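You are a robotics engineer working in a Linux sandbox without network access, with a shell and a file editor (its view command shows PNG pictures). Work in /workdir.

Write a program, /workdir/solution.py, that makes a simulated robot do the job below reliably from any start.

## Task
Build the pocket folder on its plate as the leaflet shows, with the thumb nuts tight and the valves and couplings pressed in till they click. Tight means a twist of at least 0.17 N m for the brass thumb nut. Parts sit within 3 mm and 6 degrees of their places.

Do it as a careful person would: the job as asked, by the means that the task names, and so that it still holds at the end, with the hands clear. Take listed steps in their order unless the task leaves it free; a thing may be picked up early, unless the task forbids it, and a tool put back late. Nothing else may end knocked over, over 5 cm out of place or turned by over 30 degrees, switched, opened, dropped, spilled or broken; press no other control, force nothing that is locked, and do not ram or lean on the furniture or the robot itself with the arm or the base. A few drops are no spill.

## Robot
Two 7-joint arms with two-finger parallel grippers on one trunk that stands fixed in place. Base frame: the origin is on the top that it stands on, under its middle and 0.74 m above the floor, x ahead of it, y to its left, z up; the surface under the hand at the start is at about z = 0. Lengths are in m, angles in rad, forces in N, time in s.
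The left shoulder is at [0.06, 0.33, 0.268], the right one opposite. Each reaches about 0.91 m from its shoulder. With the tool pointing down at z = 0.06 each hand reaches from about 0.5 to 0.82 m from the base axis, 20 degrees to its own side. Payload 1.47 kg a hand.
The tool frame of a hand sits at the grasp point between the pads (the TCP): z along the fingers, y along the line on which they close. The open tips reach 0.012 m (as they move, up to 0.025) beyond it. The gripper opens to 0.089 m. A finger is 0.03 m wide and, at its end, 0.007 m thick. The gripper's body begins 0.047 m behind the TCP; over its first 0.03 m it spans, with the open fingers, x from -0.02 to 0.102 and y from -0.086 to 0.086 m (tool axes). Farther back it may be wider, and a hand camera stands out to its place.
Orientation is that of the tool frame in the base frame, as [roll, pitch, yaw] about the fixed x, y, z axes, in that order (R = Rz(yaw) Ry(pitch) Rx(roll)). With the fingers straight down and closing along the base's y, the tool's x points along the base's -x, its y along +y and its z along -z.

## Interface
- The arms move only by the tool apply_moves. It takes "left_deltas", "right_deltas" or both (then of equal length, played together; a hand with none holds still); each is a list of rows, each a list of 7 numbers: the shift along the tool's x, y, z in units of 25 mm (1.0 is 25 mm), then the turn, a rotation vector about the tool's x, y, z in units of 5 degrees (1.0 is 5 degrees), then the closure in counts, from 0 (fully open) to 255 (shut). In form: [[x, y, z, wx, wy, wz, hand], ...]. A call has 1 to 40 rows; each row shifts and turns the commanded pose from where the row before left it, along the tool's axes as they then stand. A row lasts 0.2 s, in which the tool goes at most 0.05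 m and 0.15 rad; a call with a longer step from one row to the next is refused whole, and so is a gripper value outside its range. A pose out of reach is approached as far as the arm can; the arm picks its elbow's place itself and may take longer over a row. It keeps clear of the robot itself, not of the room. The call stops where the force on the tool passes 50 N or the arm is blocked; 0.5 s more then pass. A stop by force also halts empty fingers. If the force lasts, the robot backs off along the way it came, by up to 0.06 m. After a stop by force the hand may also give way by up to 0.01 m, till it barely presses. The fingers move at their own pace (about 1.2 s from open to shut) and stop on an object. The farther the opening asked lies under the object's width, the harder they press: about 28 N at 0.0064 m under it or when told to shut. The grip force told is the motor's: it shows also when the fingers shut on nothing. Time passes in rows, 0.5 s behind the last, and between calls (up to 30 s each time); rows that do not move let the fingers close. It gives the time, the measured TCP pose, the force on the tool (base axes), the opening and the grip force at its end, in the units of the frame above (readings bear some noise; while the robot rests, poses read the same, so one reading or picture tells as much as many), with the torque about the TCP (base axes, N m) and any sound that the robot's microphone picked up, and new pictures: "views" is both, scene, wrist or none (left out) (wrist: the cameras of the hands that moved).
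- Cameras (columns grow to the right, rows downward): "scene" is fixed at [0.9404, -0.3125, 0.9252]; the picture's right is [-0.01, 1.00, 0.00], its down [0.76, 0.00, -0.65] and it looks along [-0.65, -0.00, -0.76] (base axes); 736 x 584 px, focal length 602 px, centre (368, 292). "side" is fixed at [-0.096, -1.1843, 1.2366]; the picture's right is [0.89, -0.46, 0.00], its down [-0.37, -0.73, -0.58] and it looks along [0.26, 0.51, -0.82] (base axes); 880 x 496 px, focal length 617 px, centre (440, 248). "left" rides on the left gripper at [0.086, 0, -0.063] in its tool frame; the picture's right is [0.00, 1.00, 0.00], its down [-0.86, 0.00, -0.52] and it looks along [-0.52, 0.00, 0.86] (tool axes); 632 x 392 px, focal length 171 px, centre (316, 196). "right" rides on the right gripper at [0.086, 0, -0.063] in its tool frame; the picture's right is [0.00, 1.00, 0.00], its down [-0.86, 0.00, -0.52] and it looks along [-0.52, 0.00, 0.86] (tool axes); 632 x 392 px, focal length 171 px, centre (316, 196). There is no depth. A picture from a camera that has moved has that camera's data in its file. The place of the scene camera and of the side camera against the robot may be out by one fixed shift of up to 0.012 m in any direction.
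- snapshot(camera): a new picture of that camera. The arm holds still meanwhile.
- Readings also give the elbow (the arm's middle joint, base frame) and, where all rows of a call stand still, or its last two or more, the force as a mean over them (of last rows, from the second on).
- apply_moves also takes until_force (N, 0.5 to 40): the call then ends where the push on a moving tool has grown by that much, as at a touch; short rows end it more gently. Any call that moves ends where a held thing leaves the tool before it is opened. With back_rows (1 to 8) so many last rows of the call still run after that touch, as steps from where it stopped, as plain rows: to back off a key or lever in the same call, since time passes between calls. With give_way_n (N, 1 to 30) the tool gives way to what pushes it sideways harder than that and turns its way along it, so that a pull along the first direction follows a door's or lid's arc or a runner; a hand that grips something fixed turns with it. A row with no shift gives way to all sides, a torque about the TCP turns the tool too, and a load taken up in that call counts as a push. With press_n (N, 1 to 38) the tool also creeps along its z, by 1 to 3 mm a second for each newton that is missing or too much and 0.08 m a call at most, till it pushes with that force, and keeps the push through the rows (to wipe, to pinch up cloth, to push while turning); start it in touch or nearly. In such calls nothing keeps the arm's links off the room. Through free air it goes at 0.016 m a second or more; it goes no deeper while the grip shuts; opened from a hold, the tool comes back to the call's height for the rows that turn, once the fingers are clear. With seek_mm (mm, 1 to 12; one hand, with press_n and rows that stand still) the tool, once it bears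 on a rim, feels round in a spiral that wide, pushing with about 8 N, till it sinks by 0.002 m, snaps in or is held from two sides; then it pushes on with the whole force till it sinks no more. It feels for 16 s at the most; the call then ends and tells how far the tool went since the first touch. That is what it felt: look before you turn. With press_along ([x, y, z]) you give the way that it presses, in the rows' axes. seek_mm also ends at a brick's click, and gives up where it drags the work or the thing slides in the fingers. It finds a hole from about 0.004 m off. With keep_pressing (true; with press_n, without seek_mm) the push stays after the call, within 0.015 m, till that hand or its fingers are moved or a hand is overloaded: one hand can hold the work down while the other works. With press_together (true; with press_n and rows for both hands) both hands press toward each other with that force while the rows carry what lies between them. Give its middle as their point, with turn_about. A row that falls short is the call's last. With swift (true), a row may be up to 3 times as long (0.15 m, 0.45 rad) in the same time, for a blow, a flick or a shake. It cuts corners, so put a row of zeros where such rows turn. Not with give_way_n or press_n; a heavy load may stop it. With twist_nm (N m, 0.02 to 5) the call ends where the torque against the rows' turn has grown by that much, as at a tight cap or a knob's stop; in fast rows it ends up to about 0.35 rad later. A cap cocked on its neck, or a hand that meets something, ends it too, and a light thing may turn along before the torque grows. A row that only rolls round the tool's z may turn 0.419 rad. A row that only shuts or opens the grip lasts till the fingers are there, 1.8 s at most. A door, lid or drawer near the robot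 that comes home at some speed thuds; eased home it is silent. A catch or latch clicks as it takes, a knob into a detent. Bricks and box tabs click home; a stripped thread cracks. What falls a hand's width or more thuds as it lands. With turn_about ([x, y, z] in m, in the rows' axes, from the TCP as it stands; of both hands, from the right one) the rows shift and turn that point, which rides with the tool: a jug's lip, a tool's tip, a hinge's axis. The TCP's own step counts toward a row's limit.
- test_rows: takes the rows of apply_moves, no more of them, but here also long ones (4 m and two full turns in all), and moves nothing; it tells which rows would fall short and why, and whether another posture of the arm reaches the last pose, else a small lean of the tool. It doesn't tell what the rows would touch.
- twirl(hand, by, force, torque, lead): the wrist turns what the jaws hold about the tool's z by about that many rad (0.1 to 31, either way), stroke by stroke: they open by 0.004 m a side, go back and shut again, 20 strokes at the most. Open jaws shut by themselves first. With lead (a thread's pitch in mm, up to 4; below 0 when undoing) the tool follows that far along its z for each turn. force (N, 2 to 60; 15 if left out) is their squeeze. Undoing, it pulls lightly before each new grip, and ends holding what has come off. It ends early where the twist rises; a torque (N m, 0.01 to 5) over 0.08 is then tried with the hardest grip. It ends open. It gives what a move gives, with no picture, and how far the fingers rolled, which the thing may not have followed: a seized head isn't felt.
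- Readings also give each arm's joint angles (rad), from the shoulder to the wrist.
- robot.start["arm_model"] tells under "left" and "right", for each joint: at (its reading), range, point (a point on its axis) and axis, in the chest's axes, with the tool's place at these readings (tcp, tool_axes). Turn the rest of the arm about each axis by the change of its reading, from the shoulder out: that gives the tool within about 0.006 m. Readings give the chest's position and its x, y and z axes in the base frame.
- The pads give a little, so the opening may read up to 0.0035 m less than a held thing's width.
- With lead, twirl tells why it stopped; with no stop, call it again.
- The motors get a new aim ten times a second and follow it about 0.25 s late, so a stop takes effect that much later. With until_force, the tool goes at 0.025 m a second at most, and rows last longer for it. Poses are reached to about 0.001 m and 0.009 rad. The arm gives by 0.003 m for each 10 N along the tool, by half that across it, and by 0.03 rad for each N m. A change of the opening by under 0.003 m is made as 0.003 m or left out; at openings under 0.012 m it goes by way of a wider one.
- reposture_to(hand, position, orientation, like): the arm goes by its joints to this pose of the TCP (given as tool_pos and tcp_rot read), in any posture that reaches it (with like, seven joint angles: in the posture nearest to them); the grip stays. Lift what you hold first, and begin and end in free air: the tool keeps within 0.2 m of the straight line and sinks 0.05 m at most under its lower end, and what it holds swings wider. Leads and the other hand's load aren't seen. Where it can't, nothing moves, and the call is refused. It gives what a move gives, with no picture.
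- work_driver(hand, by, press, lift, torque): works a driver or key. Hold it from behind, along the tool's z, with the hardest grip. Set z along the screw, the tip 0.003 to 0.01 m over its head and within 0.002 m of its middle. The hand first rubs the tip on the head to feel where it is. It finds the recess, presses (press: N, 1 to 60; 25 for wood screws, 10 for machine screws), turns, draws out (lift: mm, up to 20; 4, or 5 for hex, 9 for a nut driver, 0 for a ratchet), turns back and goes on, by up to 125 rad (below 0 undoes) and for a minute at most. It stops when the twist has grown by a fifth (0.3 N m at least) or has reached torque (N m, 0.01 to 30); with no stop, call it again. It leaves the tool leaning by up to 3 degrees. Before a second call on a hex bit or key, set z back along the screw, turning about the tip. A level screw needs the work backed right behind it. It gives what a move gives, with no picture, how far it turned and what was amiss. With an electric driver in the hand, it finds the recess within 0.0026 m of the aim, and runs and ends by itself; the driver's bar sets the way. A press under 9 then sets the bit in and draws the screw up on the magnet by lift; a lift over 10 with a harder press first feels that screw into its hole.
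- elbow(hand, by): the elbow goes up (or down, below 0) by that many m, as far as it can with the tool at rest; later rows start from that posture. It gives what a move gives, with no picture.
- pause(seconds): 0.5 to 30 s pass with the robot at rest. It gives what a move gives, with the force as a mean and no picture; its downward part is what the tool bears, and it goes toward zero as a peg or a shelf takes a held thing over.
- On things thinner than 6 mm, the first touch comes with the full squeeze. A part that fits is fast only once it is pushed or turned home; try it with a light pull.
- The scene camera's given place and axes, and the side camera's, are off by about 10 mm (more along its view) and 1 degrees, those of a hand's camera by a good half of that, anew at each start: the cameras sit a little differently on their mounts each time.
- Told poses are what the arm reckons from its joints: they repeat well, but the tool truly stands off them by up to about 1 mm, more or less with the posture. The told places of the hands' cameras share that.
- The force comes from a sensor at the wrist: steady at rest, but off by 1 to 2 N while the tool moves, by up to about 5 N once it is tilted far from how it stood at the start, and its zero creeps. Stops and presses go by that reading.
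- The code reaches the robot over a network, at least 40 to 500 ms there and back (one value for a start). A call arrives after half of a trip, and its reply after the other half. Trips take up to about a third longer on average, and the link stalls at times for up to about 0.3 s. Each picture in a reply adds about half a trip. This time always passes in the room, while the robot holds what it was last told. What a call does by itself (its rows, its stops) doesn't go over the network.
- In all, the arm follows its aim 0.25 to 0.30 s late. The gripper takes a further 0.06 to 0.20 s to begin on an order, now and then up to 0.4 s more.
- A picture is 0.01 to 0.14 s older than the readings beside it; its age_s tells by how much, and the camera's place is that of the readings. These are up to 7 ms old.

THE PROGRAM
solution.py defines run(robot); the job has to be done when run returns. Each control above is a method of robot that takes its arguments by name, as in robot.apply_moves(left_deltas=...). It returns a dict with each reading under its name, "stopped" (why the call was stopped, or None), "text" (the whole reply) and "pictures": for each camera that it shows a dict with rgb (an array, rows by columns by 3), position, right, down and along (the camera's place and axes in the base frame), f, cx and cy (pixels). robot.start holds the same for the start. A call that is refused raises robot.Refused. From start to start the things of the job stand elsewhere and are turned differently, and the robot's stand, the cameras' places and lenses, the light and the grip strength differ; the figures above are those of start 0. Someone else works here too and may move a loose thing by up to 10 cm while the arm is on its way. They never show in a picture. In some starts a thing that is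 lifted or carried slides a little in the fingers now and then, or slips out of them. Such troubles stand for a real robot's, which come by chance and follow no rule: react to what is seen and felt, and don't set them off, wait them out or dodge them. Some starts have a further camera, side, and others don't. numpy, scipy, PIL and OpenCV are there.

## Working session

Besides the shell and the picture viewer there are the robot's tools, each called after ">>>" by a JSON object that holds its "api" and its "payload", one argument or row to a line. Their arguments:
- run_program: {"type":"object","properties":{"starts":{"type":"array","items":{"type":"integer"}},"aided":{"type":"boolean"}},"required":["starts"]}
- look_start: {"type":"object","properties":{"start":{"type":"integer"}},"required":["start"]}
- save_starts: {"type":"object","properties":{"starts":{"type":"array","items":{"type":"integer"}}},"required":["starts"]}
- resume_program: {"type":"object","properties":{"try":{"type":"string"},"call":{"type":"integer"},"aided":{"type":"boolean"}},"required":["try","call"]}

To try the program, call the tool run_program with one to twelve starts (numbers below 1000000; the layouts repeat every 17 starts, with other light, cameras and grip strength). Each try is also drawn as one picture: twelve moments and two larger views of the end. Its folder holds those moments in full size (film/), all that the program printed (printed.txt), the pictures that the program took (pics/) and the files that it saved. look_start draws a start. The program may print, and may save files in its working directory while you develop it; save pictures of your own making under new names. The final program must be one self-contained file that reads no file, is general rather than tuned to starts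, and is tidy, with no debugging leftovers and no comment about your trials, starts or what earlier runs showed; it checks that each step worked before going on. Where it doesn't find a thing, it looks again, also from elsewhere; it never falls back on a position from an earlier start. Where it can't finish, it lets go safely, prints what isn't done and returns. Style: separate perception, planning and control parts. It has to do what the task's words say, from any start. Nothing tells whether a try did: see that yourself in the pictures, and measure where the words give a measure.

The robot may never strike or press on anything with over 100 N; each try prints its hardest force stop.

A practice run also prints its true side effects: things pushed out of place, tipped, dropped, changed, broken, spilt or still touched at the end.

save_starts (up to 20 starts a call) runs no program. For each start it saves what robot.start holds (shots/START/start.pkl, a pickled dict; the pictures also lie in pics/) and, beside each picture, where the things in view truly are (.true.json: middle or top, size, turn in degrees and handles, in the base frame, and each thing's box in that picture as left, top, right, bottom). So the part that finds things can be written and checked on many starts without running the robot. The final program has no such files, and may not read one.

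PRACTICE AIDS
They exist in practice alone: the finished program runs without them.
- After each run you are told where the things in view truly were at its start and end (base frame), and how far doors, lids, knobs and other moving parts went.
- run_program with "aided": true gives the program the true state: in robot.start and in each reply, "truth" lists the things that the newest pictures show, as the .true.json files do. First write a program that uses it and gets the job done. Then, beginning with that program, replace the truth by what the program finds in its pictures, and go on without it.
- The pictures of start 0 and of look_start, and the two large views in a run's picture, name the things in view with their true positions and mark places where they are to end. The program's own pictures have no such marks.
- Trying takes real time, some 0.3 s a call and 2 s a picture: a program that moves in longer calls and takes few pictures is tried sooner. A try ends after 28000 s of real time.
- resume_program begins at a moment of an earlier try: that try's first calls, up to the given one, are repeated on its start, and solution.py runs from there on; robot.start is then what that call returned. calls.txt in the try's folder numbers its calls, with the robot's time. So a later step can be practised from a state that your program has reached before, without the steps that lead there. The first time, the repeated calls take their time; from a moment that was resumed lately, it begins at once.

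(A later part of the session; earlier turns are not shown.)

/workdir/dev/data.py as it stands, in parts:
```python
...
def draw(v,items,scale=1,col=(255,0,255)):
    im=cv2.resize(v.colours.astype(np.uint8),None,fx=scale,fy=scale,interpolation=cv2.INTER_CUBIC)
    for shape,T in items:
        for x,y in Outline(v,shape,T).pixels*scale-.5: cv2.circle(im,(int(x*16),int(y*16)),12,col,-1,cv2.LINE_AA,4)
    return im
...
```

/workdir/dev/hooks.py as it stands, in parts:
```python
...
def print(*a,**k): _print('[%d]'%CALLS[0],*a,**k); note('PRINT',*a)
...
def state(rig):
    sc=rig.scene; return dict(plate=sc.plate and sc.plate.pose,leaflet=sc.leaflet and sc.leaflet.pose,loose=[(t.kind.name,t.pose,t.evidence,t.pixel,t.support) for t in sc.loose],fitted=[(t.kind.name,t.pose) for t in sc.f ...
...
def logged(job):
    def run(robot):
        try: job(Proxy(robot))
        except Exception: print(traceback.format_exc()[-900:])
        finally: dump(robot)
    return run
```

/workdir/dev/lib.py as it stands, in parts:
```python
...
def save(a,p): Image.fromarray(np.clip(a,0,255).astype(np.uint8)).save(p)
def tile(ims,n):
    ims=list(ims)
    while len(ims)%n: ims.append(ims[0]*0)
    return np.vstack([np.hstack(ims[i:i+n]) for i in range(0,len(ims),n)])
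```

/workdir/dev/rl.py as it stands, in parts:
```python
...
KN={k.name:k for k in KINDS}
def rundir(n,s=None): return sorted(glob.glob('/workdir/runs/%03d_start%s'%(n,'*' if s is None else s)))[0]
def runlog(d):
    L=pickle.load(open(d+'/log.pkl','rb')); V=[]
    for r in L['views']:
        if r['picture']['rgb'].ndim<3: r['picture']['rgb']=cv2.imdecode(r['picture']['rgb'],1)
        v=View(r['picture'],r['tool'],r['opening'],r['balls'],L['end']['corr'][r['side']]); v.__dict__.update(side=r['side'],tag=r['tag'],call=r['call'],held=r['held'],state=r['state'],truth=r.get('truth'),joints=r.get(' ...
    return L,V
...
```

```bash
cd /workdir; cat src/c2_things.py src/c3_scene.py; cat dev/hooks.py dev/spies.py dev/rl.py dev/lib.py dev/ed.py dev/p3.py dev/data.py
```

```text
# For each tone: its strength in a colour, the size of its patches, and the least that counts.
TONES = {
    "blue": (lambda r, g, b: (b - r) / (r + g + b + 0.3), 34 * MM, 0.1),
    "red": (lambda r, g, b: (r - g - np.abs(g - b)) / (r + g + b + 0.3), 18 * MM, 0.05),
    "green": (lambda r, g, b: (g - np.maximum(r, b)) / (r + g + b + 0.3), 18 * MM, 0.04),
    "wood": (lambda r, g, b: np.minimum((r - b) / (r + g + b + 0.3), 0.1), 90 * MM, 0.04),
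    "dark": (lambda r, g, b: -np.log(np.maximum(r, np.maximum(g, b)) + 0.2), 28 * MM, 0.2),
    "brass": (lambda r, g, b: (np.minimum(r, g) - b) / (r + g + b + 0.3), 24 * MM, 0.04),
    "light": (lambda r, g, b: np.log((r + g + b) / 3 + 0.1), 13 * MM, 0.035),
}


def patches(colours, known, grid, tone):
    """The middles of the patches of a tone in a picture from above, the strongest first."""
    strength, size, least = TONES[tone]
    cells = size / grid.cell
    image = cv2.GaussianBlur(strength(*np.moveaxis(colours, 2, 0)).astype(np.float32), None, 0.7)
    image[~known] = strength(1.0, 1.0, 1.0)
    image = cv2.morphologyEx(image, cv2.MORPH_TOPHAT, np.ones((int(cells) * 2 + 1,) * 2))
    image = cv2.GaussianBlur(image, None, cells / 3.2)
    peaks = (image == ndimage.maximum_filter(image, int(cells / 2) * 2 + 1)) & (image > least) & known
    return grid.points[peaks][np.argsort(-image[peaks])].astype(float)


def guesses(view, kind, spot, floor):
    """The likeliest poses of a thing whose anchor shows at a spot."""
    pixel = view.pixel_size(spot)
    level = int(np.clip(np.log2(kind.shape.radius / pixel / 12), 0, 2))
    step = pixel * 2 ** level
    reach = np.ceil(max(7 * MM, 0.65 * length(kind.core - kind.anchor).max()) / step)
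    shifts = lattice(*[np.arange(-reach, reach + 1) * step] * 2)
    found = []
    for rest in kind.rests:
        height = floor + carry(rest, kind.anchor)[2]
        x, y, _ = spot + (view.eye - spot) * (height - spot[2]) / (view.eye[2] - spot[2])
        yaws = [0] if kind.is_round and abs(rest[2, 2]) > 0.9 else np.arange(0, 360, 7.5) * DEG
        poses = [planar(x, y, yaw, floor) @ rest for yaw in yaws]
        scores = search(view, kind.shape, poses, shifts, level)
        best = scores.max(1)
        tops = (best == ndimage.maximum_filter1d(best, 7, mode="wrap"))
        found += [(best[i], shift(shifts[scores[i].argmax()]) @ poses[i]) for i in np.flatnonzero(tops)]
    found.sort(key=lambda pair: -pair[0])
    return [pose for score, pose in found[:3] if score > max(0.27, 0.75 * found[0][0])]


def is_bare(colours):
    """Which of these colours may be the table's."""
    return (colours.min(-1) > 0.6) & (colours.min(-1) > 0.85 * colours.max(-1))


def stands_out(view, thing, tone, others, on_table):
    """Whether a thing's core has the tone and what lies round it has not."""
    outward = np.c_[circle(1, corners=16), np.zeros(16)]
    corners = carry(thing.pose, thing.shape.corners)
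    drop = (view.eye[2] - corners[:, 2].min() - MM) / (view.eye[2] - corners[:, 2:])
    shadow = view.eye + (corners - view.eye) * drop
    ring = shadow[(outward @ shadow.T).argmax(1)] + 5 * MM * outward
    along = np.r_[0, np.cumsum(length(np.roll(ring, -1, 0) - ring))]
    ring = np.column_stack([np.interp(np.arange(32) / 32 * along[-1], along[:-1], column,
                                      period=along[-1]) for column in ring.T])
    ring = ring[view.shows(ring)]
    for other in others:
        ring = ring[~other.hides(view.eye, ring)]
    core = carry(thing.pose, thing.kind.core)
    core = core[view.shows(core)]
    if len(ring) < 8 or len(core) < 4:
        return False
    around, inside = (view.sample(view.project(points)[0][None])[0] / view.white
                      for points in (ring, core))
    strength, _, least = TONES[tone]
    own = np.percentile(strength(*inside.T), 30)
    return (own > max(np.median(strength(*around.T)), strength(0.8, 0.8, 0.8)) + 0.7 * least
            and own > np.percentile(strength(*around.T), 85)
            and (not on_table or is_bare(around).mean() > 0.5))


def lying_play(kind, pose):
    """How a thing may be off on the table; a round one that stands has no turn to be found."""
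    return ON_TABLE * (1, 1, 1, 1, 1, 1e-3 if kind.is_round and abs(pose[2, 2]) > 0.9 else 1)


def recognise(view, kind, poses, tones, others):
    """The thing that shows at one of the poses, or None."""
    if not poses:
        return None
    evidence, pose = best_fit(view, kind.shape, poses, freedom=lying_play(kind, poses[0]),
                              others=others)
    outline = Outline(view, kind.shape, pose, others)
    thing = Thing(kind, pose, evidence, view.pixel_size(carry(pose, kind.anchor)),
                  outline.weights.sum() * (evidence - kind.chance))
    on_table = thing.boxes.floors().min() < 5 * MM
    if evidence > kind.chance and outline.share > 0.55 \
            and any(stands_out(view, thing, tone, others, on_table) for tone in tones):
        return thing
    return None


def covers(eye, body, thing):
    """Whether a body takes the place of a thing's core, as seen from the eye."""
    return body.hides(eye, carry(thing.pose, thing.kind.core)).sum() >= 2


def detect(view, fixtures, low=TableGrid.LOW, high=TableGrid.HIGH):
    """The loose things that a view shows within a rectangle of the table."""
    grid = TableGrid(2 * MM, 10 * MM, low, high)
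    colours, known = view.from_above(grid)
    table = cv2.blur((is_bare(colours) & known).astype(np.float32), (75, 75)) \
        > 0.3 * cv2.blur(known.astype(np.float32), (75, 75))
    found = []
    for tone in TONES:
        spots = patches(colours, known & table, grid, tone)
        spots = spots[(view.pixel_size(spots) < 3.2 * MM) & (view.slant(spots) < 58 * DEG)]
        others = fixtures + [thing for thing in found if thing.evidence > thing.kind.chance + 0.12]
        for body in others:
            spots = spots[~body.hides(view.eye, spots - 3 * MM * Z, 1.5 * MM)]
        for spot, kind in itertools.product(spots[:10], KINDS):
            if tone in kind.tones:
                thing = recognise(view, kind, guesses(view, kind, spot, 0.0), [tone], others)
                found += [thing] if thing else []
    kept = []
    for thing in sorted(found, key=lambda thing: -thing.support):
        if not any(covers(view.eye, body, thing) for body in kept + fixtures) \
                and not any(covers(view.eye, thing, other) for other in kept):
            kept.append(thing)
    return kept


def measure_in_hand(view, held):
    """The pose of a held thing in the tool's frame; it may have slid between the pads."""
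    def refined(six, freedom):
        pose = fit([view], held.shape, view.tool @ twist(np.array(six)) @ held.pose,
                   np.array(freedom) * (MM, MM, MM, DEG, DEG, DEG), view.tool)
        return Outline(view, held.shape, pose).evidence(), inverse(view.tool) @ pose

    evidence, pose = refined(np.zeros(6), (0.4, 0.2, 0.4, 0.2, 0.5, 0.3))
    slides = [refined((x * MM, 0, z * MM, 0, swing * DEG, 0), (3, 0.2, 3, 0.2, 8, 0.5))
              for x, z, swing in ((0, 0, 0), (0, 4, 0), (0, -4, 0), (4, 0, 0), (-4, 0, 0),
                                  (0, 0, 12), (0, 0, -12), (0, 8, 0))]
    best, slid = max(slides, key=lambda pair: pair[0])
    return (best, slid) if best > evidence + 0.06 else (evidence, pose)


def measure_seated(view, body, others):
    """The pose of a body that sits on its pins, where it has a little play."""
    play = np.array([0.7 * MM, 0.7 * MM, 0.1 * MM, 0.05 * DEG, 0.05 * DEG, 0.7 * DEG])
    return fit([view], body.shape, body.pose, play, others=others, reaches=(2.5, 1.5))


def stands_at(view, thing, others, rivals):
    """Whether a view bears out a thing's pose, and not one of the rival poses much better."""
    evidences = [Outline(view, thing.shape, measure_seated(view, Body(thing.shape, pose), others),
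                         others).evidence() for pose in [thing.pose] + rivals]
    return evidences[0] > max(0.7 * thing.kind.chance, max(evidences) - 0.06)


class Scene:
    """What is known of the table: the fixtures, the loose parts and the fitted ones."""

    SURE = 6
    HALF_TABLE = (0.42, 0.68)

    def __init__(self, feet):
        self.feet = [Body(FOOT, planar(x, y, 0)) for x, y, _ in feet]
        self.feet.append(Body(MAST_FOOT, np.eye(4)))
        self.plate = self.leaflet = None
        self.loose, self.fitted = [], []
        self.ground = [place_of(foot.pose)[:2] for foot in self.feet]
        self.grid = TableGrid(0.04, 0.007)
        self.unseen = np.ones(self.grid.points.shape[:2], bool)

    @property
    def fixtures(self):
        return self.feet + [body for body in (self.plate, self.leaflet) if body] + self.fitted

    def bodies(self, but=None):
        return [body for body in self.fixtures + self.loose if body is not but]

    def obstacles(self, but=None):
        room = [Body(SURROUNDINGS, self.plate.pose)] if self.plate else []
        return Boxes.joined([body.boxes for body in self.bodies(but) + room])

    def wanted(self, kind):
        return kind.count - sum(thing.kind is kind for thing in self.fitted)

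    def at_hand(self, kind):
        """The loose things of a kind that are best borne out, no more than there can be."""
        things = [thing for thing in self.loose if thing.kind is kind]
        return sorted(things, key=lambda thing: -thing.support)[:self.wanted(kind)]

    def sure(self, kind):
        return [thing for thing in self.at_hand(kind) if thing.support > self.SURE]

    def observe(self, view, around=None, reach=0.16):
        """Brings the loose things up to date with a view, or with its part round a point."""
        low, high = (TableGrid.LOW, TableGrid.HIGH) if around is None \
            else (around[:2] - reach, around[:2] + reach)
        found = detect(view, self.fixtures, low, high)
        for old in list(self.loose):
            if not ((old.middle[:2] > low).all() and (old.middle[:2] < high).all()):
                continue
            new = next((new for new in found if new.kind is old.kind
                        and length(new.middle - old.middle) < 15 * MM), None)
            if new:
                found.remove(new)
                self._merge(old, new)
            else:
                self._check(view, old)
        for new in found:
            rivals = [old for old in self.loose
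                      if covers(view.eye, old, new) or covers(view.eye, new, old)]
            if all(new.support > old.support for old in rivals):
                self.loose = [old for old in self.loose if old not in rivals] + [new]
        self.ground += [thing.middle[:2] for thing in self.loose if thing.support > 3 * self.SURE]
        if around is None:
            self._note_seen(view)

    def confirm(self, view, thing):
        """Measures a thing anew in a close view; tells whether it shows where it should."""
        self.observe(view, thing.middle)
        if thing not in self.loose:
            return False
        evidence, pose = best_fit(view, thing.shape, [thing.pose], others=self.bodies(but=thing),
                                  freedom=lying_play(thing.kind, thing.pose))
        if evidence > thing.kind.chance:
            thing.pose, thing.pixel = pose, view.pixel_size(thing.middle)
        return evidence > thing.kind.chance

    @staticmethod
    def _merge(old, new):
        moved = length(new.middle - old.middle) > 3 * new.pixel + 2 * MM
        if new.pixel < 1.2 * old.pixel or (moved and new.support > 2 * Scene.SURE):
            old.pose, old.evidence, old.pixel = new.pose, new.evidence, new.pixel
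        old.support += new.support

    def _check(self, view, old):
        """Looks whether a thing is still there, and forgets it if it plainly isn't."""
        others = self.bodies(but=old)
        outline = Outline(view, old.shape, old.pose, others)
        pixel = view.pixel_size(old.middle)
        if outline.share < 0.7 or pixel > max(1.6 * MM, old.pixel) \
                or view.slant(old.middle) > 52 * DEG:
            return
        new = recognise(view, old.kind, [old.pose], old.kind.tones, others)
        if new:
            self._merge(old, new)
        elif outline.evidence() < 0.4 * old.kind.chance and pixel < 1.2 * old.pixel:
            self.loose.remove(old)
        else:
            old.support = old.support / 2 - 2
            if old.support < 0:
                self.loose.remove(old)

    def forget_seen(self):
        self.unseen[:] = True

    def _note_seen(self, view):
        points = self.grid.points.reshape(-1, 3).astype(float)
        seen = view.shows(points) & (view.pixel_size(points) < 1.8 * MM) \
            & (view.slant(points) < 52 * DEG)
        for body in self.feet + [self.leaflet]:
            seen &= ~body.hides(view.eye, points)
        self.unseen &= ~seen.reshape(self.unseen.shape)

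    def next_spot(self, centre, radius, side_sign):
        """Where most of the table round a centre is still unseen, or None."""
        points = self.grid.points
        away = length(points[..., :2] - centre[:2])
        behind = carry(inverse(self.leaflet.pose), points)
        on_table = (np.abs(carry(inverse(self.plate.pose), points))[..., :2] < self.HALF_TABLE).all(-1)
        likely = on_table * np.exp(-(away / radius) ** 2) \
            * ((behind[..., 0] < 0) | (np.abs(behind[..., 1]) > 0.22))
        gain = ndimage.gaussian_filter(likely * self.unseen, 2.5, mode="constant") * self.unseen
        if gain.max() < 0.02:
            return None
        gain[points[..., 1] * side_sign < -0.1] *= 0.3
        spot = points.reshape(-1, 3)[gain.argmax()].astype(float)
        self.unseen &= length(points - spot) > 0.09
        return spot

    def free_spots(self, but=None):
        """Places on the table with the free room round each."""
        points = self.grid.points.reshape(-1, 3).astype(float)
        ground = np.vstack(self.ground + [carry(self.plate.pose, PLATE.corners)[:, :2]])
        points = points[Delaunay(ground).find_simplex(points[:, :2]) >= 0]
        return points * (1, 1, 0), self.obstacles(but).distances(points).min(0)
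# development only: logs calls and views
exec(open('/workdir/dev/lib.py').read())
import traceback,inspect,shutil
LOG=dict(views=[],marks=[]); CALLS=[int(os.environ.get('CALL0',0))]; T0=time.time(); OUT=open('log.txt','w',buffering=1)
shutil.copytree('/workdir/src','src_used',dirs_exist_ok=True)
_print=print
def note(*a): _print(*a,file=OUT)
def print(*a,**k): _print('[%d]'%CALLS[0],*a,**k); note('PRINT',*a)
def who():
    f=sys._getframe(2); names=[]
    while f and len(names)<3:
        n=f.f_code.co_name
        if f.f_code.co_filename.startswith('/workdir/src') and not n.startswith(('_play','_note','<','move','_follow','go_by','picture','view','action')): names.append(n)
        f=f.f_back
    return '<'.join(names)
class Proxy:
    def __init__(s,r): s._r=r; s.start=r.start; s.Refused=r.Refused
    def __getattr__(s,n):
        f=getattr(s._r,n)
        def g(**k):
            CALLS[0]+=1
            try: o=f(**k)
            except s.Refused as e: note(CALLS[0],'REFUSED',n,who(),str(e)[:30],np.round(k.get('position',0),3),np.round(k.get('like',0),2)); LOG.setdefault('refused',[]).append((k,RIGS[-1].postures,RIGS[-1].hands[k.get('hand','left')].opening)); raise
            side=k.get('hand') or k.get('camera') or ('left' if 'left_deltas' in k else 'right')
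            if 'truth' in o and o['truth']: LOG['truth']=o['truth']
            if n=='test_rows': return o
            if n=='snapshot': note(CALLS[0],'snap',side,who(),'view',len(LOG['views'])); return o
            extra=[l for l in o['text'].split('\n') if not l.startswith(('left_','right_','chest','clock','stops so far','hardest press')) and 'joints allow' not in l]
            note('%d %.0fs %s %s %s'%(CALLS[0],o['clock'],side[0],n[:5],who()),np.round(np.array(o[side+'_tool_pos'])*1000,1),'F',o[side+'_contact_force'],'T',o[side+'_torque'],'w',o[side+'_grip_width'],*[e[:200] for e in extra],*(['q',o[side+'_joint angles']] if n[:5]=='repos' or 'roll' in who() else []))
            LOG['clock']=o['clock']
            return o
        return g
_view=Rig.view; _init=View.__init__
def init(s,picture,tool,opening,balls,correction):
    _init(s,picture,tool,opening,balls,correction); p=dict(picture); p['rgb']=cv2.imencode('.png',picture['rgb'])[1]; s.raw=dict(call=CALLS[0],picture=p,tool=tool,opening=opening,balls=balls)
View.__init__=init
def view(s,hand):
    v=_view(s,hand); v.raw.update(side=hand.side,tag=who(),held=hand.held and (hand.held.kind.name,hand.held.pose.copy()),state=state(s),truth=LOG.get('truth'),joints=s.postures); LOG['views'].append(v.raw); return v
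Rig.view=view
def state(rig):
    sc=rig.scene; return dict(plate=sc.plate and sc.plate.pose,leaflet=sc.leaflet and sc.leaflet.pose,loose=[(t.kind.name,t.pose,t.evidence,t.pixel,t.support) for t in sc.loose],fitted=[(t.kind.name,t.pose) for t in sc.fitted],corr={k:h.correction for k,h in rig.hands.items()},ground=np.array(sc.ground))
RIGS=[]; _rinit=Rig.__init__
def rinit(s,robot): _rinit(s,robot); RIGS.append(s)
Rig.__init__=rinit
def spy(owner,name,show):
    f=owner[name] if isinstance(owner,dict) else inspect.getattr_static(owner,name); static=isinstance(f,staticmethod); f=f.__func__ if static else f
    def g(*a,**k):
        t=time.process_time(); r=f(*a,**k)
        try: note('   #',name,show(r,*a),*(['cpu %.1f'%(time.process_time()-t)] if time.process_time()-t>1 else []))
        except Exception as e: note('   # spy',name,repr(e))
        return r
    if isinstance(owner,dict): owner[name]=g
    else: setattr(owner,name,staticmethod(g) if static else g)
def six(a,b): return np.round(untwist(inverse(a)@b)/[MM,MM,MM,DEG,DEG,DEG],1)
def tdesc(p): return 'None' if not p else '%s %s c%.1f tilt%.0f op%.0f at %s'%(p.thing.kind.name,p.station.side,p.cost,np.degrees(np.arcsin(p.station.approach.pose[2,0])),(p.station.approach.opening-p.grip.width)/MM,np.round(p.thing.middle,3))
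exec(open('/workdir/dev/spies.py').read())
def dump(robot):
    sys.stdout.flush()
    LOG['start']={k:v for k,v in robot.start.items() if k!='pictures'}; LOG['end']=state(RIGS[-1]); LOG['mount']={k:h.mount for k,h in RIGS[-1].hands.items()}
    pickle.dump(LOG,open('log.pkl','wb')); print('fitted %d, clock %.0f cpu %.0f real %.0f views %d'%(len(LOG['end']['fitted']),LOG.get('clock',0),time.process_time(),time.time()-T0,len(LOG['views'])))
def logged(job):
    def run(robot):
        try: job(Proxy(robot))
        except Exception: print(traceback.format_exc()[-900:])
        finally: dump(robot)
    return run
G=globals()
spy(Fitter,'_plan',lambda r,s,kind,goals: ('RELAY ' if r.goals is not goals else '')+tdesc(r))
spy(Fitter,'_lower',lambda r,hand,goal:'height %.1f off %s'%(r/MM,six(goal,hand.load_pose)))
spy(Planner,'turnings',lambda r,*a:[(s.side,round(s.cost,1),round(x,1)) for s,x in r[:3]])
spy(Scene,'confirm',lambda r,s,view,thing:'%s ev %.2f sup %.0f %s'%(r,Outline(view,thing.shape,thing.pose).evidence(),thing.support,np.round(thing.middle,4)))
spy(G,'measure_in_hand',lambda r,view,held:'ev %.2f (was %.2f) moved %s'%(r[0],Outline(view,held.shape,view.tool@held.pose).evidence(),np.round(untwist(r[1]@inverse(held.pose))/[MM,MM,MM,DEG,DEG,DEG],1)))
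spy(G,'measure_seated',lambda r,view,body,others:'ev %.2f %s'%(Outline(view,body.shape,r,others).evidence(),six(body.pose,r)))
spy(G,'stands_at',lambda r,view,thing,*a:'%s %s'%(thing.kind.name,r))
spy(Rig,'search',lambda r,s,*a:'%s lacks %s'%(r,[(k.name,s.scene.wanted(k)-len(s.scene.sure(k))) for k in KINDS if len(s.scene.sure(k))<s.scene.wanted(k)]))
# loads run logs
exec(open('/workdir/dev/data.py').read())
KN={k.name:k for k in KINDS}
def rundir(n,s=None): return sorted(glob.glob('/workdir/runs/%03d_start%s'%(n,'*' if s is None else s)))[0]
def runlog(d):
    L=pickle.load(open(d+'/log.pkl','rb')); V=[]
    for r in L['views']:
        if r['picture']['rgb'].ndim<3: r['picture']['rgb']=cv2.imdecode(r['picture']['rgb'],1)
        v=View(r['picture'],r['tool'],r['opening'],r['balls'],L['end']['corr'][r['side']]); v.__dict__.update(side=r['side'],tag=r['tag'],call=r['call'],held=r['held'],state=r['state'],truth=r.get('truth'),joints=r.get('joints')); V.append(v)
    return L,V
def scene_of(L,st):
    arms={s:Linkage(s,L['start']) for s in SIDES}; sc=Scene([a.shoulder for a in arms.values()])
    sc.plate=Body(PLATE,st['plate']); sc.leaflet=Body(LEAFLET,st['leaflet'])
    sc.loose=[Thing(KN[n],*r) for n,*r in st['loose']]; sc.fitted=[Thing(KN[n],T) for n,T in st['fitted']]; sc.ground=list(st['ground'])
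    return sc,arms
import glob,pickle,sys,time,json,os
for _f in sorted(glob.glob('/workdir/src/*.py')): exec(compile(open(_f).read(),_f,'exec'))
from PIL import Image
np.set_printoptions(precision=4,suppress=True,linewidth=200)
def save(a,p): Image.fromarray(np.clip(a,0,255).astype(np.uint8)).save(p)
def tile(ims,n):
    ims=list(ims)
    while len(ims)%n: ims.append(ims[0]*0)
    return np.vstack([np.hstack(ims[i:i+n]) for i in range(0,len(ims),n)])
def sub(path, old, new, count=1):
    path='/workdir/src/'+path if '/' not in path else path
    s=open(path).read(); assert old in s, (path, old); open(path,'w').write(s.replace(old,new,count))
def between(path, start, end, new):
    path='/workdir/src/'+path if '/' not in path else path
    s=open(path).read(); a=s.index(start); b=len(s) if end is None else s.index(end,a+1); open(path,'w').write(s[:a]+new+s[b:])
# offline planning over surveyed worlds
exec(open('/workdir/dev/rl.py').read())
def tdesc(p): return 'None' if not p else '%s c%.1f tilt%.0f op%.0f at %s'%(p.station.side,p.cost,np.degrees(np.arcsin(p.station.approach.pose[2,0])),(p.station.approach.opening-p.grip.width)/MM,np.round(p.thing.middle,3))
ORDER_=[(TEMPLATE,None,TEMPLATE_SEAT)]+[(k,None,s) for k,s in zip((LONG_BAR,SHORT_BAR,SHORT_BAR,LONG_BAR),BAR_SEATS)]+[(CYLINDER,None,s) for s in CYLINDER_SEATS]+[(NUT,5+i,NUT_SEAT) for i in range(4)]+[(VALVE,5+i,VALVE_SEAT) for i in range(4)]+[(MANIFOLD,None,MANIFOLD_SEAT),(RED_COUPLING,17,RED_SEAT),(GREEN_COUPLING,17,GREEN_SEAT)]
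def world(d):
    L=pickle.load(open(d+'/log.pkl','rb')); sts=[v['state'] for v in L['views'] if '_take' in v['tag']]; sc,arms=scene_of(L,sts[0] if sts else L['end'])
    pl=Planner(sc,arms,{s:np.array([0,0,0,1.5,0,1.5,0.]) for s in SIDES}); pl.choose_parking(); return sc,pl
if __name__=='__main__':
  for d in sys.argv[1:]:
    sc,pl=world(d); post=dict(pl.parked); T0=time.time(); k=d[-2:]; rel=0
    for kind,base,seat in ORDER_:
        S=(sc.plate if base is None else sc.fitted[base]).pose@seat; goals=spins(kind,S); t=time.time(); txt=''; p=None
        things=sc.sure(kind)
        if not things: txt='missing'
        else:
            p=pl.transfer(things,goals,post)
            if not p:
                p=pl.relay(things,goals,post)
                if p:
                    rel+=1; txt='RELAY '+tdesc(p)+' -> '; st=pl.placings(p.station.side,Thing(kind,inverse(p.grip.tool)),p.grip.width,p.goals,p.station.joints)[0]
                    p.thing.pose=st.approach.pose@inverse(p.grip.tool); p=pl.transfer(things,goals,post)
            if p: txt+=tdesc(p); sc.loose.remove(p.thing); post=dict(pl.parked); post[p.station.side]=p.station.joints
            else: txt+='NO PLAN '+str([np.round(t_.middle,3) for t_ in things]); sc.loose.remove(things[0])
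        sc.fitted.append(Thing(kind,S))
        if kind is NUT:
            o=pl.turnings(sc.fitted[-1],post)
            if not o or o[0][1]<0.7: txt+=' NO GOOD TURN '+str([(s.side,round(s.cost,1),r) for s,r in o[:2]])
        if os.environ.get('V') or 'NO' in txt or (p and p.cost>8) or time.time()-t>20: print(k,kind.name,txt,'%.1fs'%(time.time()-t),flush=True)
    print(k,'relays',rel,'total %.0f'%(time.time()-T0),flush=True)
exec(open('/workdir/dev/lib.py').read())
def load(k):
    L=pickle.load(open(f'/workdir/data/{k}.pkl','rb')); arms={s:Linkage(s,L['start']) for s in ('left','right')}
    views=[]
    for s in L['shots']:
        c=s['cam']
        if c=='scene': continue
        rd=s['rd']; tool=frame(Rotation.from_euler('xyz',rd[c+'_tcp_rot']).as_matrix(),rd[c+'_tool_pos'])
        balls=[MAST_BALLS]
        for side,a in arms.items():
            b=arm_balls(a,np.array(rd[side+'_joint angles'])*a.signs)
            balls.append(b if side!=c else b[:len(BALL_LINK)][BALL_LINK<5])
        v=View(s['pic'],tool,rd[c+'_grip_width'],np.vstack(balls),np.eye(4)); v.side=c; v.tag=s['tag']; views.append(v)
    return L,views
def draw(v,items,scale=1,col=(255,0,255)):
    im=cv2.resize(v.colours.astype(np.uint8),None,fx=scale,fy=scale,interpolation=cv2.INTER_CUBIC)
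    for shape,T in items:
        for x,y in Outline(v,shape,T).pixels*scale-.5: cv2.circle(im,(int(x*16),int(y*16)),12,col,-1,cv2.LINE_AA,4)
    return im
def zoom(v,items,C,size,n=400,col=(255,0,255)):
    C=np.array(C); a=unit(C-v.eye); up=Z if abs(a[2])<0.97 else v.pose[:3,1]; r=unit(np.cross(a,up)); d=np.cross(a,r)
    g=(np.arange(n)+.5)/n*size-size/2; im=np.clip(v.sample(v.project(C+g[None,:,None]*r+g[:,None,None]*d)[0],method=cv2.INTER_CUBIC),0,255).astype(np.uint8).copy()
    D=length(C-v.eye)
    for shape,T in items:
        P=carry(T,Outline(v,shape,T).local)-v.eye
        for x,y in np.c_[P@r,P@d]/(P@a)[:,None]*D/size*n+n/2-.5:
            if 0<=x<n and 0<=y<n: cv2.circle(im,(int(x*16),int(y*16)),12,col,-1,cv2.LINE_AA,4)
    return im
def loadcal(k):
    L,views=load(k); CAL=pickle.load(open('/workdir/data/cal.pkl','rb'))
    near='right' if CAL[k,'left'][1][1,3]<0 else 'left'
    for v in views: v.correct(CAL[k,v.side][0])
    return L,views,CAL[k,near][1],near
```

```bash
cd /workdir; cat > solution.py <<'E'
exec(open('/workdir/dev/hooks.py').read())
run=logged(run)
E
cp -r src bak/src3; ls runs | tail -30; ls runs/021_start36; grep -n "PRINT" runs/021_start36/log.txt | cut -c1-150 | head -40; grep -n -B8 -A3 "slipped" runs/021_start36/log.txt | cut -c1-220 | head -70
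```

```text
014_start24
014_start25
014_start26
014_start27
014_start28
014_start29
014_start30
014_start31
014_start32
015_start33
016_start20
017_start20
018_start34
018_start35
018_start36
018_start37
018_start38
018_start39
018_start40
018_start41
018_start42
019_start36
019_start37
020_start34
020_start37
021_start36
021_start37
021_start40
022_start34
022_start37
calls.txt
film
film.png
log.pkl
log.txt
pics
printed.txt
solution.py
src_used
130:PRINT long bar: the long bar slipped out of the fingers
202:PRINT short bar: the short bar slipped out of the fingers
392:PRINT thumb nut: the thumb nut slipped out of the fingers
678:PRINT thumb nut: the right hand fell short of its goal
706:PRINT thumb nut: the right hand fell short of its goal
732:PRINT thumb nut: the right hand fell short of its goal
757:PRINT thumb nut: the right hand fell short of its goal
943:PRINT no view: the right arm found no way
1088:PRINT no view: the right arm found no way
1099:PRINT gave up: no thumb nut was found that can be taken
1102:PRINT fitted 12, clock 1917 cpu 171 real 1982 views 102
122-102 snap left _take<fit<run view 19
123-   # confirm True ev 0.79 sup 311 [0.3152 0.5874 0.0134]
124-103 211s l apply reach<_take<fit [317.8 585.8  74.9] F [-0.2, -0.1, 0.2] T [0.02, -0.03, 0.0] w 0.0335
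125-104 214s l apply reach<_take<fit [318.2 586.   30.1] F [-0.5, -0.2, 0.6] T [0.02, -0.08, -0.02] w 0.0335
126-105 216s l apply set_opening<squeeze<grasp [318.2 586.   30. ] F [-0.7, -0.5, 2.0] T [-0.1, -0.03, -0.01] w 0.0218
127-106 218s l apply reach<_take<fit [317.7 585.3  74.9] F [-0.5, -0.3, -1.0] T [0.05, -0.08, -0.01] w 0.0218
128-107 220s l apply lift<_take<fit [317.5 585.8 115.4] F [-0.5, -0.1, -0.9] T [0.0, -0.08, -0.02] w 0.0218
129-108 221s l repos travel<arrive<_bring [387.4 480.3 115.6] F [-0.7, 1.4, 0.3] T [-0.13, -0.06, 0.0] w 0.0144 stopped (left hand): the held thing left the tool; the commanded pose is now the measured one q [0.382, -0.2
130:PRINT long bar: the long bar slipped out of the fingers
131-109 224s l repos travel<look<look_at [358.3 586.1 102.1] F [-0.6, 1.1, 0.4] T [-0.15, -0.11, 0.07] w 0.0144 q [0.145, 0.367, -0.747, 2.08, -0.065, 1.234, 2.552]
132-110 226s l apply look<look_at<recover [358.3 586.  102.1] F [-0.6, 1.2, 0.4] T [-0.17, -0.12, 0.09] w 0.0144
133-111 snap left look<look_at<recover view 20
--
194-152 299s l repos travel<arrive<_take [249.8 481.7 117.9] F [-0.8, 0.5, 0.7] T [-0.06, -0.13, 0.02] w 0.0343 q [0.374, -0.771, -1.047, 2.704, -0.606, 1.258, -2.559]
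195-153 300s l apply reach<arrive<_take [249.7 481.6  90.7] F [-0.1, 0.5, 0.9] T [-0.05, -0.04, 0.01] w 0.0343
196-154 snap left _take<fit<run view 28
197-   # confirm True ev 0.76 sup 352 [0.2389 0.4688 0.0134] cpu 1.0
198-155 303s l apply reach<_take<fit [249.5 482.6  90.5] F [-0.4, 0.5, 0.8] T [-0.05, -0.08, 0.02] w 0.0343
199-156 306s l apply reach<_take<fit [237.2 471.8  33. ] F [-0.4, 0.6, 1.0] T [-0.07, -0.08, 0.02] w 0.0343
200-157 309s l apply set_opening<squeeze<grasp [237.3 471.8  33. ] F [-0.2, 0.3, 1.0] T [-0.09, -0.04, 0.02] w 0.0218
201-158 310s l apply reach<_take<fit [249.9 482.4  90.2] F [-0.4, 0.7, 0.6] T [-0.09, -0.08, 0.02] w 0.0152 stopped in row 5 (left hand): the held thing left the tool; the commanded pose is now the measured one
202:PRINT short bar: the short bar slipped out of the fingers
203-159 312s l apply lift<recover<fit [249.5 482.2 113.6] F [-0.7, 0.6, 0.6] T [-0.06, -0.11, 0.03] w 0.0152
204-160 313s l repos travel<look<look_at [238.5 510.4 102.1] F [-0.3, 0.5, 1.0] T [0.02, -0.04, -0.01] w 0.0152 q [0.202, -0.396, -1.227, 2.597, -0.059, 1.138, -2.445]
205-161 315s l apply look<look_at<recover [238.7 510.3 102.1] F [-0.2, 0.6, 1.0] T [0.01, -0.03, -0.01] w 0.0152
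--
384-288 580s l apply reach<arrive<_take [ 85.8 189.6  73.9] F [-0.6, 0.1, 1.1] T [-0.03, -0.09, 0.0] w 0.0363
385-289 snap left _take<fit<run view 46
386-   # confirm True ev 0.90 sup 337 [0.0848 0.1911 0.0068]
387-290 583s l apply reach<_take<fit [ 85.7 191.5  72.9] F [-0.7, -0.1, 1.0] T [0.0, -0.1, 0.0] w 0.0363
388-291 586s l apply reach<_take<fit [ 85.  191.6  28.3] F [-0.7, -0.2, 1.0] T [0.02, -0.09, 0.01] w 0.0363
389-292 588s l apply set_opening<squeeze<grasp [ 85.  191.5  28.3] F [-0.7, -0.1, 1.1] T [0.01, -0.09, 0.01] w 0.023
390-293 589s l apply reach<_take<fit [ 84.7 191.4  73.7] F [-0.5, 0.1, 0.5] T [-0.02, -0.06, 0.0] w 0.023
391-294 591s l apply lift<_take<fit [ 84.9 192.  113.3] F [-0.5, 0.1, 0.8] T [-0.02, -0.06, 0.0] w 0.0133 heard: thud stopped in row 4 (left hand): the held thing left the tool; the commanded pose is now the measured one
392:PRINT thumb nut: the thumb nut slipped out of the fingers
393-295 592s l repos travel<look<look_at [154.   94.  106.6] F [-0.3, -0.6, 0.6] T [0.1, 0.01, 0.03] w 0.0164 q [0.478, -0.663, 0.621, 2.897, -2.438, -0.38, 1.756]
394-296 595s l repos travel<look<look_at [286.1  18.2 208.6] F [0.1, -1.2, -0.2] T [0.09, -0.01, 0.14] w 0.0164 q [0.365, -0.712, 0.922, 2.813, -0.925, 0.476, 2.091]
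395-297 598s l repos travel<look<look_at [ 86.7 147.4 101.4] F [0.0, -0.1, 0.2] T [-0.01, 0.0, 0.01] w 0.0164 q [0.33, -0.709, 1.183, 2.705, 0.471, 1.374, 2.555]
```

```bash
cd /workdir; cat > dev/t11.py <<'E'
exec(open('/workdir/dev/rl.py').read())
L,V=runlog(rundir(21,36))
ims=[]
for i in (46,47,48,49):
    v=V[i]; print(i,v.tag,v.call); ims.append(draw(v,[(KN[n].shape,T) for n,T,*_ in v.state['loose']]))
save(tile(ims,2),'/tmp/a.png')
E
OMP_NUM_THREADS=1 python dev/t11.py; tail -30 runs/021_start36/printed.txt | cut -c1-400; ls runs/021_start36/film
```

```text
46 _take<fit<run 289
47 look<look_at<recover 299
48 _take<fit<run 304
49 _line_up<_install<fit 312
[108] long bar: the long bar slipped out of the fingers
[158] short bar: the short bar slipped out of the fingers
[294] thumb nut: the thumb nut slipped out of the fingers
[545] thumb nut: the right hand fell short of its goal
[570] thumb nut: the right hand fell short of its goal
[593] thumb nut: the right hand fell short of its goal
[615] thumb nut: the right hand fell short of its goal
[785] no view: the right arm found no way
[928] no view: the right arm found no way
[937] gave up: no thumb nut was found that can be taken
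[939] fitted 12, clock 1917 cpu 171 real 1982 views 102
00_0s.png
01_52s.png
02_128s.png
03_181s.png
04_285s.png
05_444s.png
06_680s.png
07_884s.png
08_1088s.png
09_1270s.png
10_1564s.png
11_1917s.png
```

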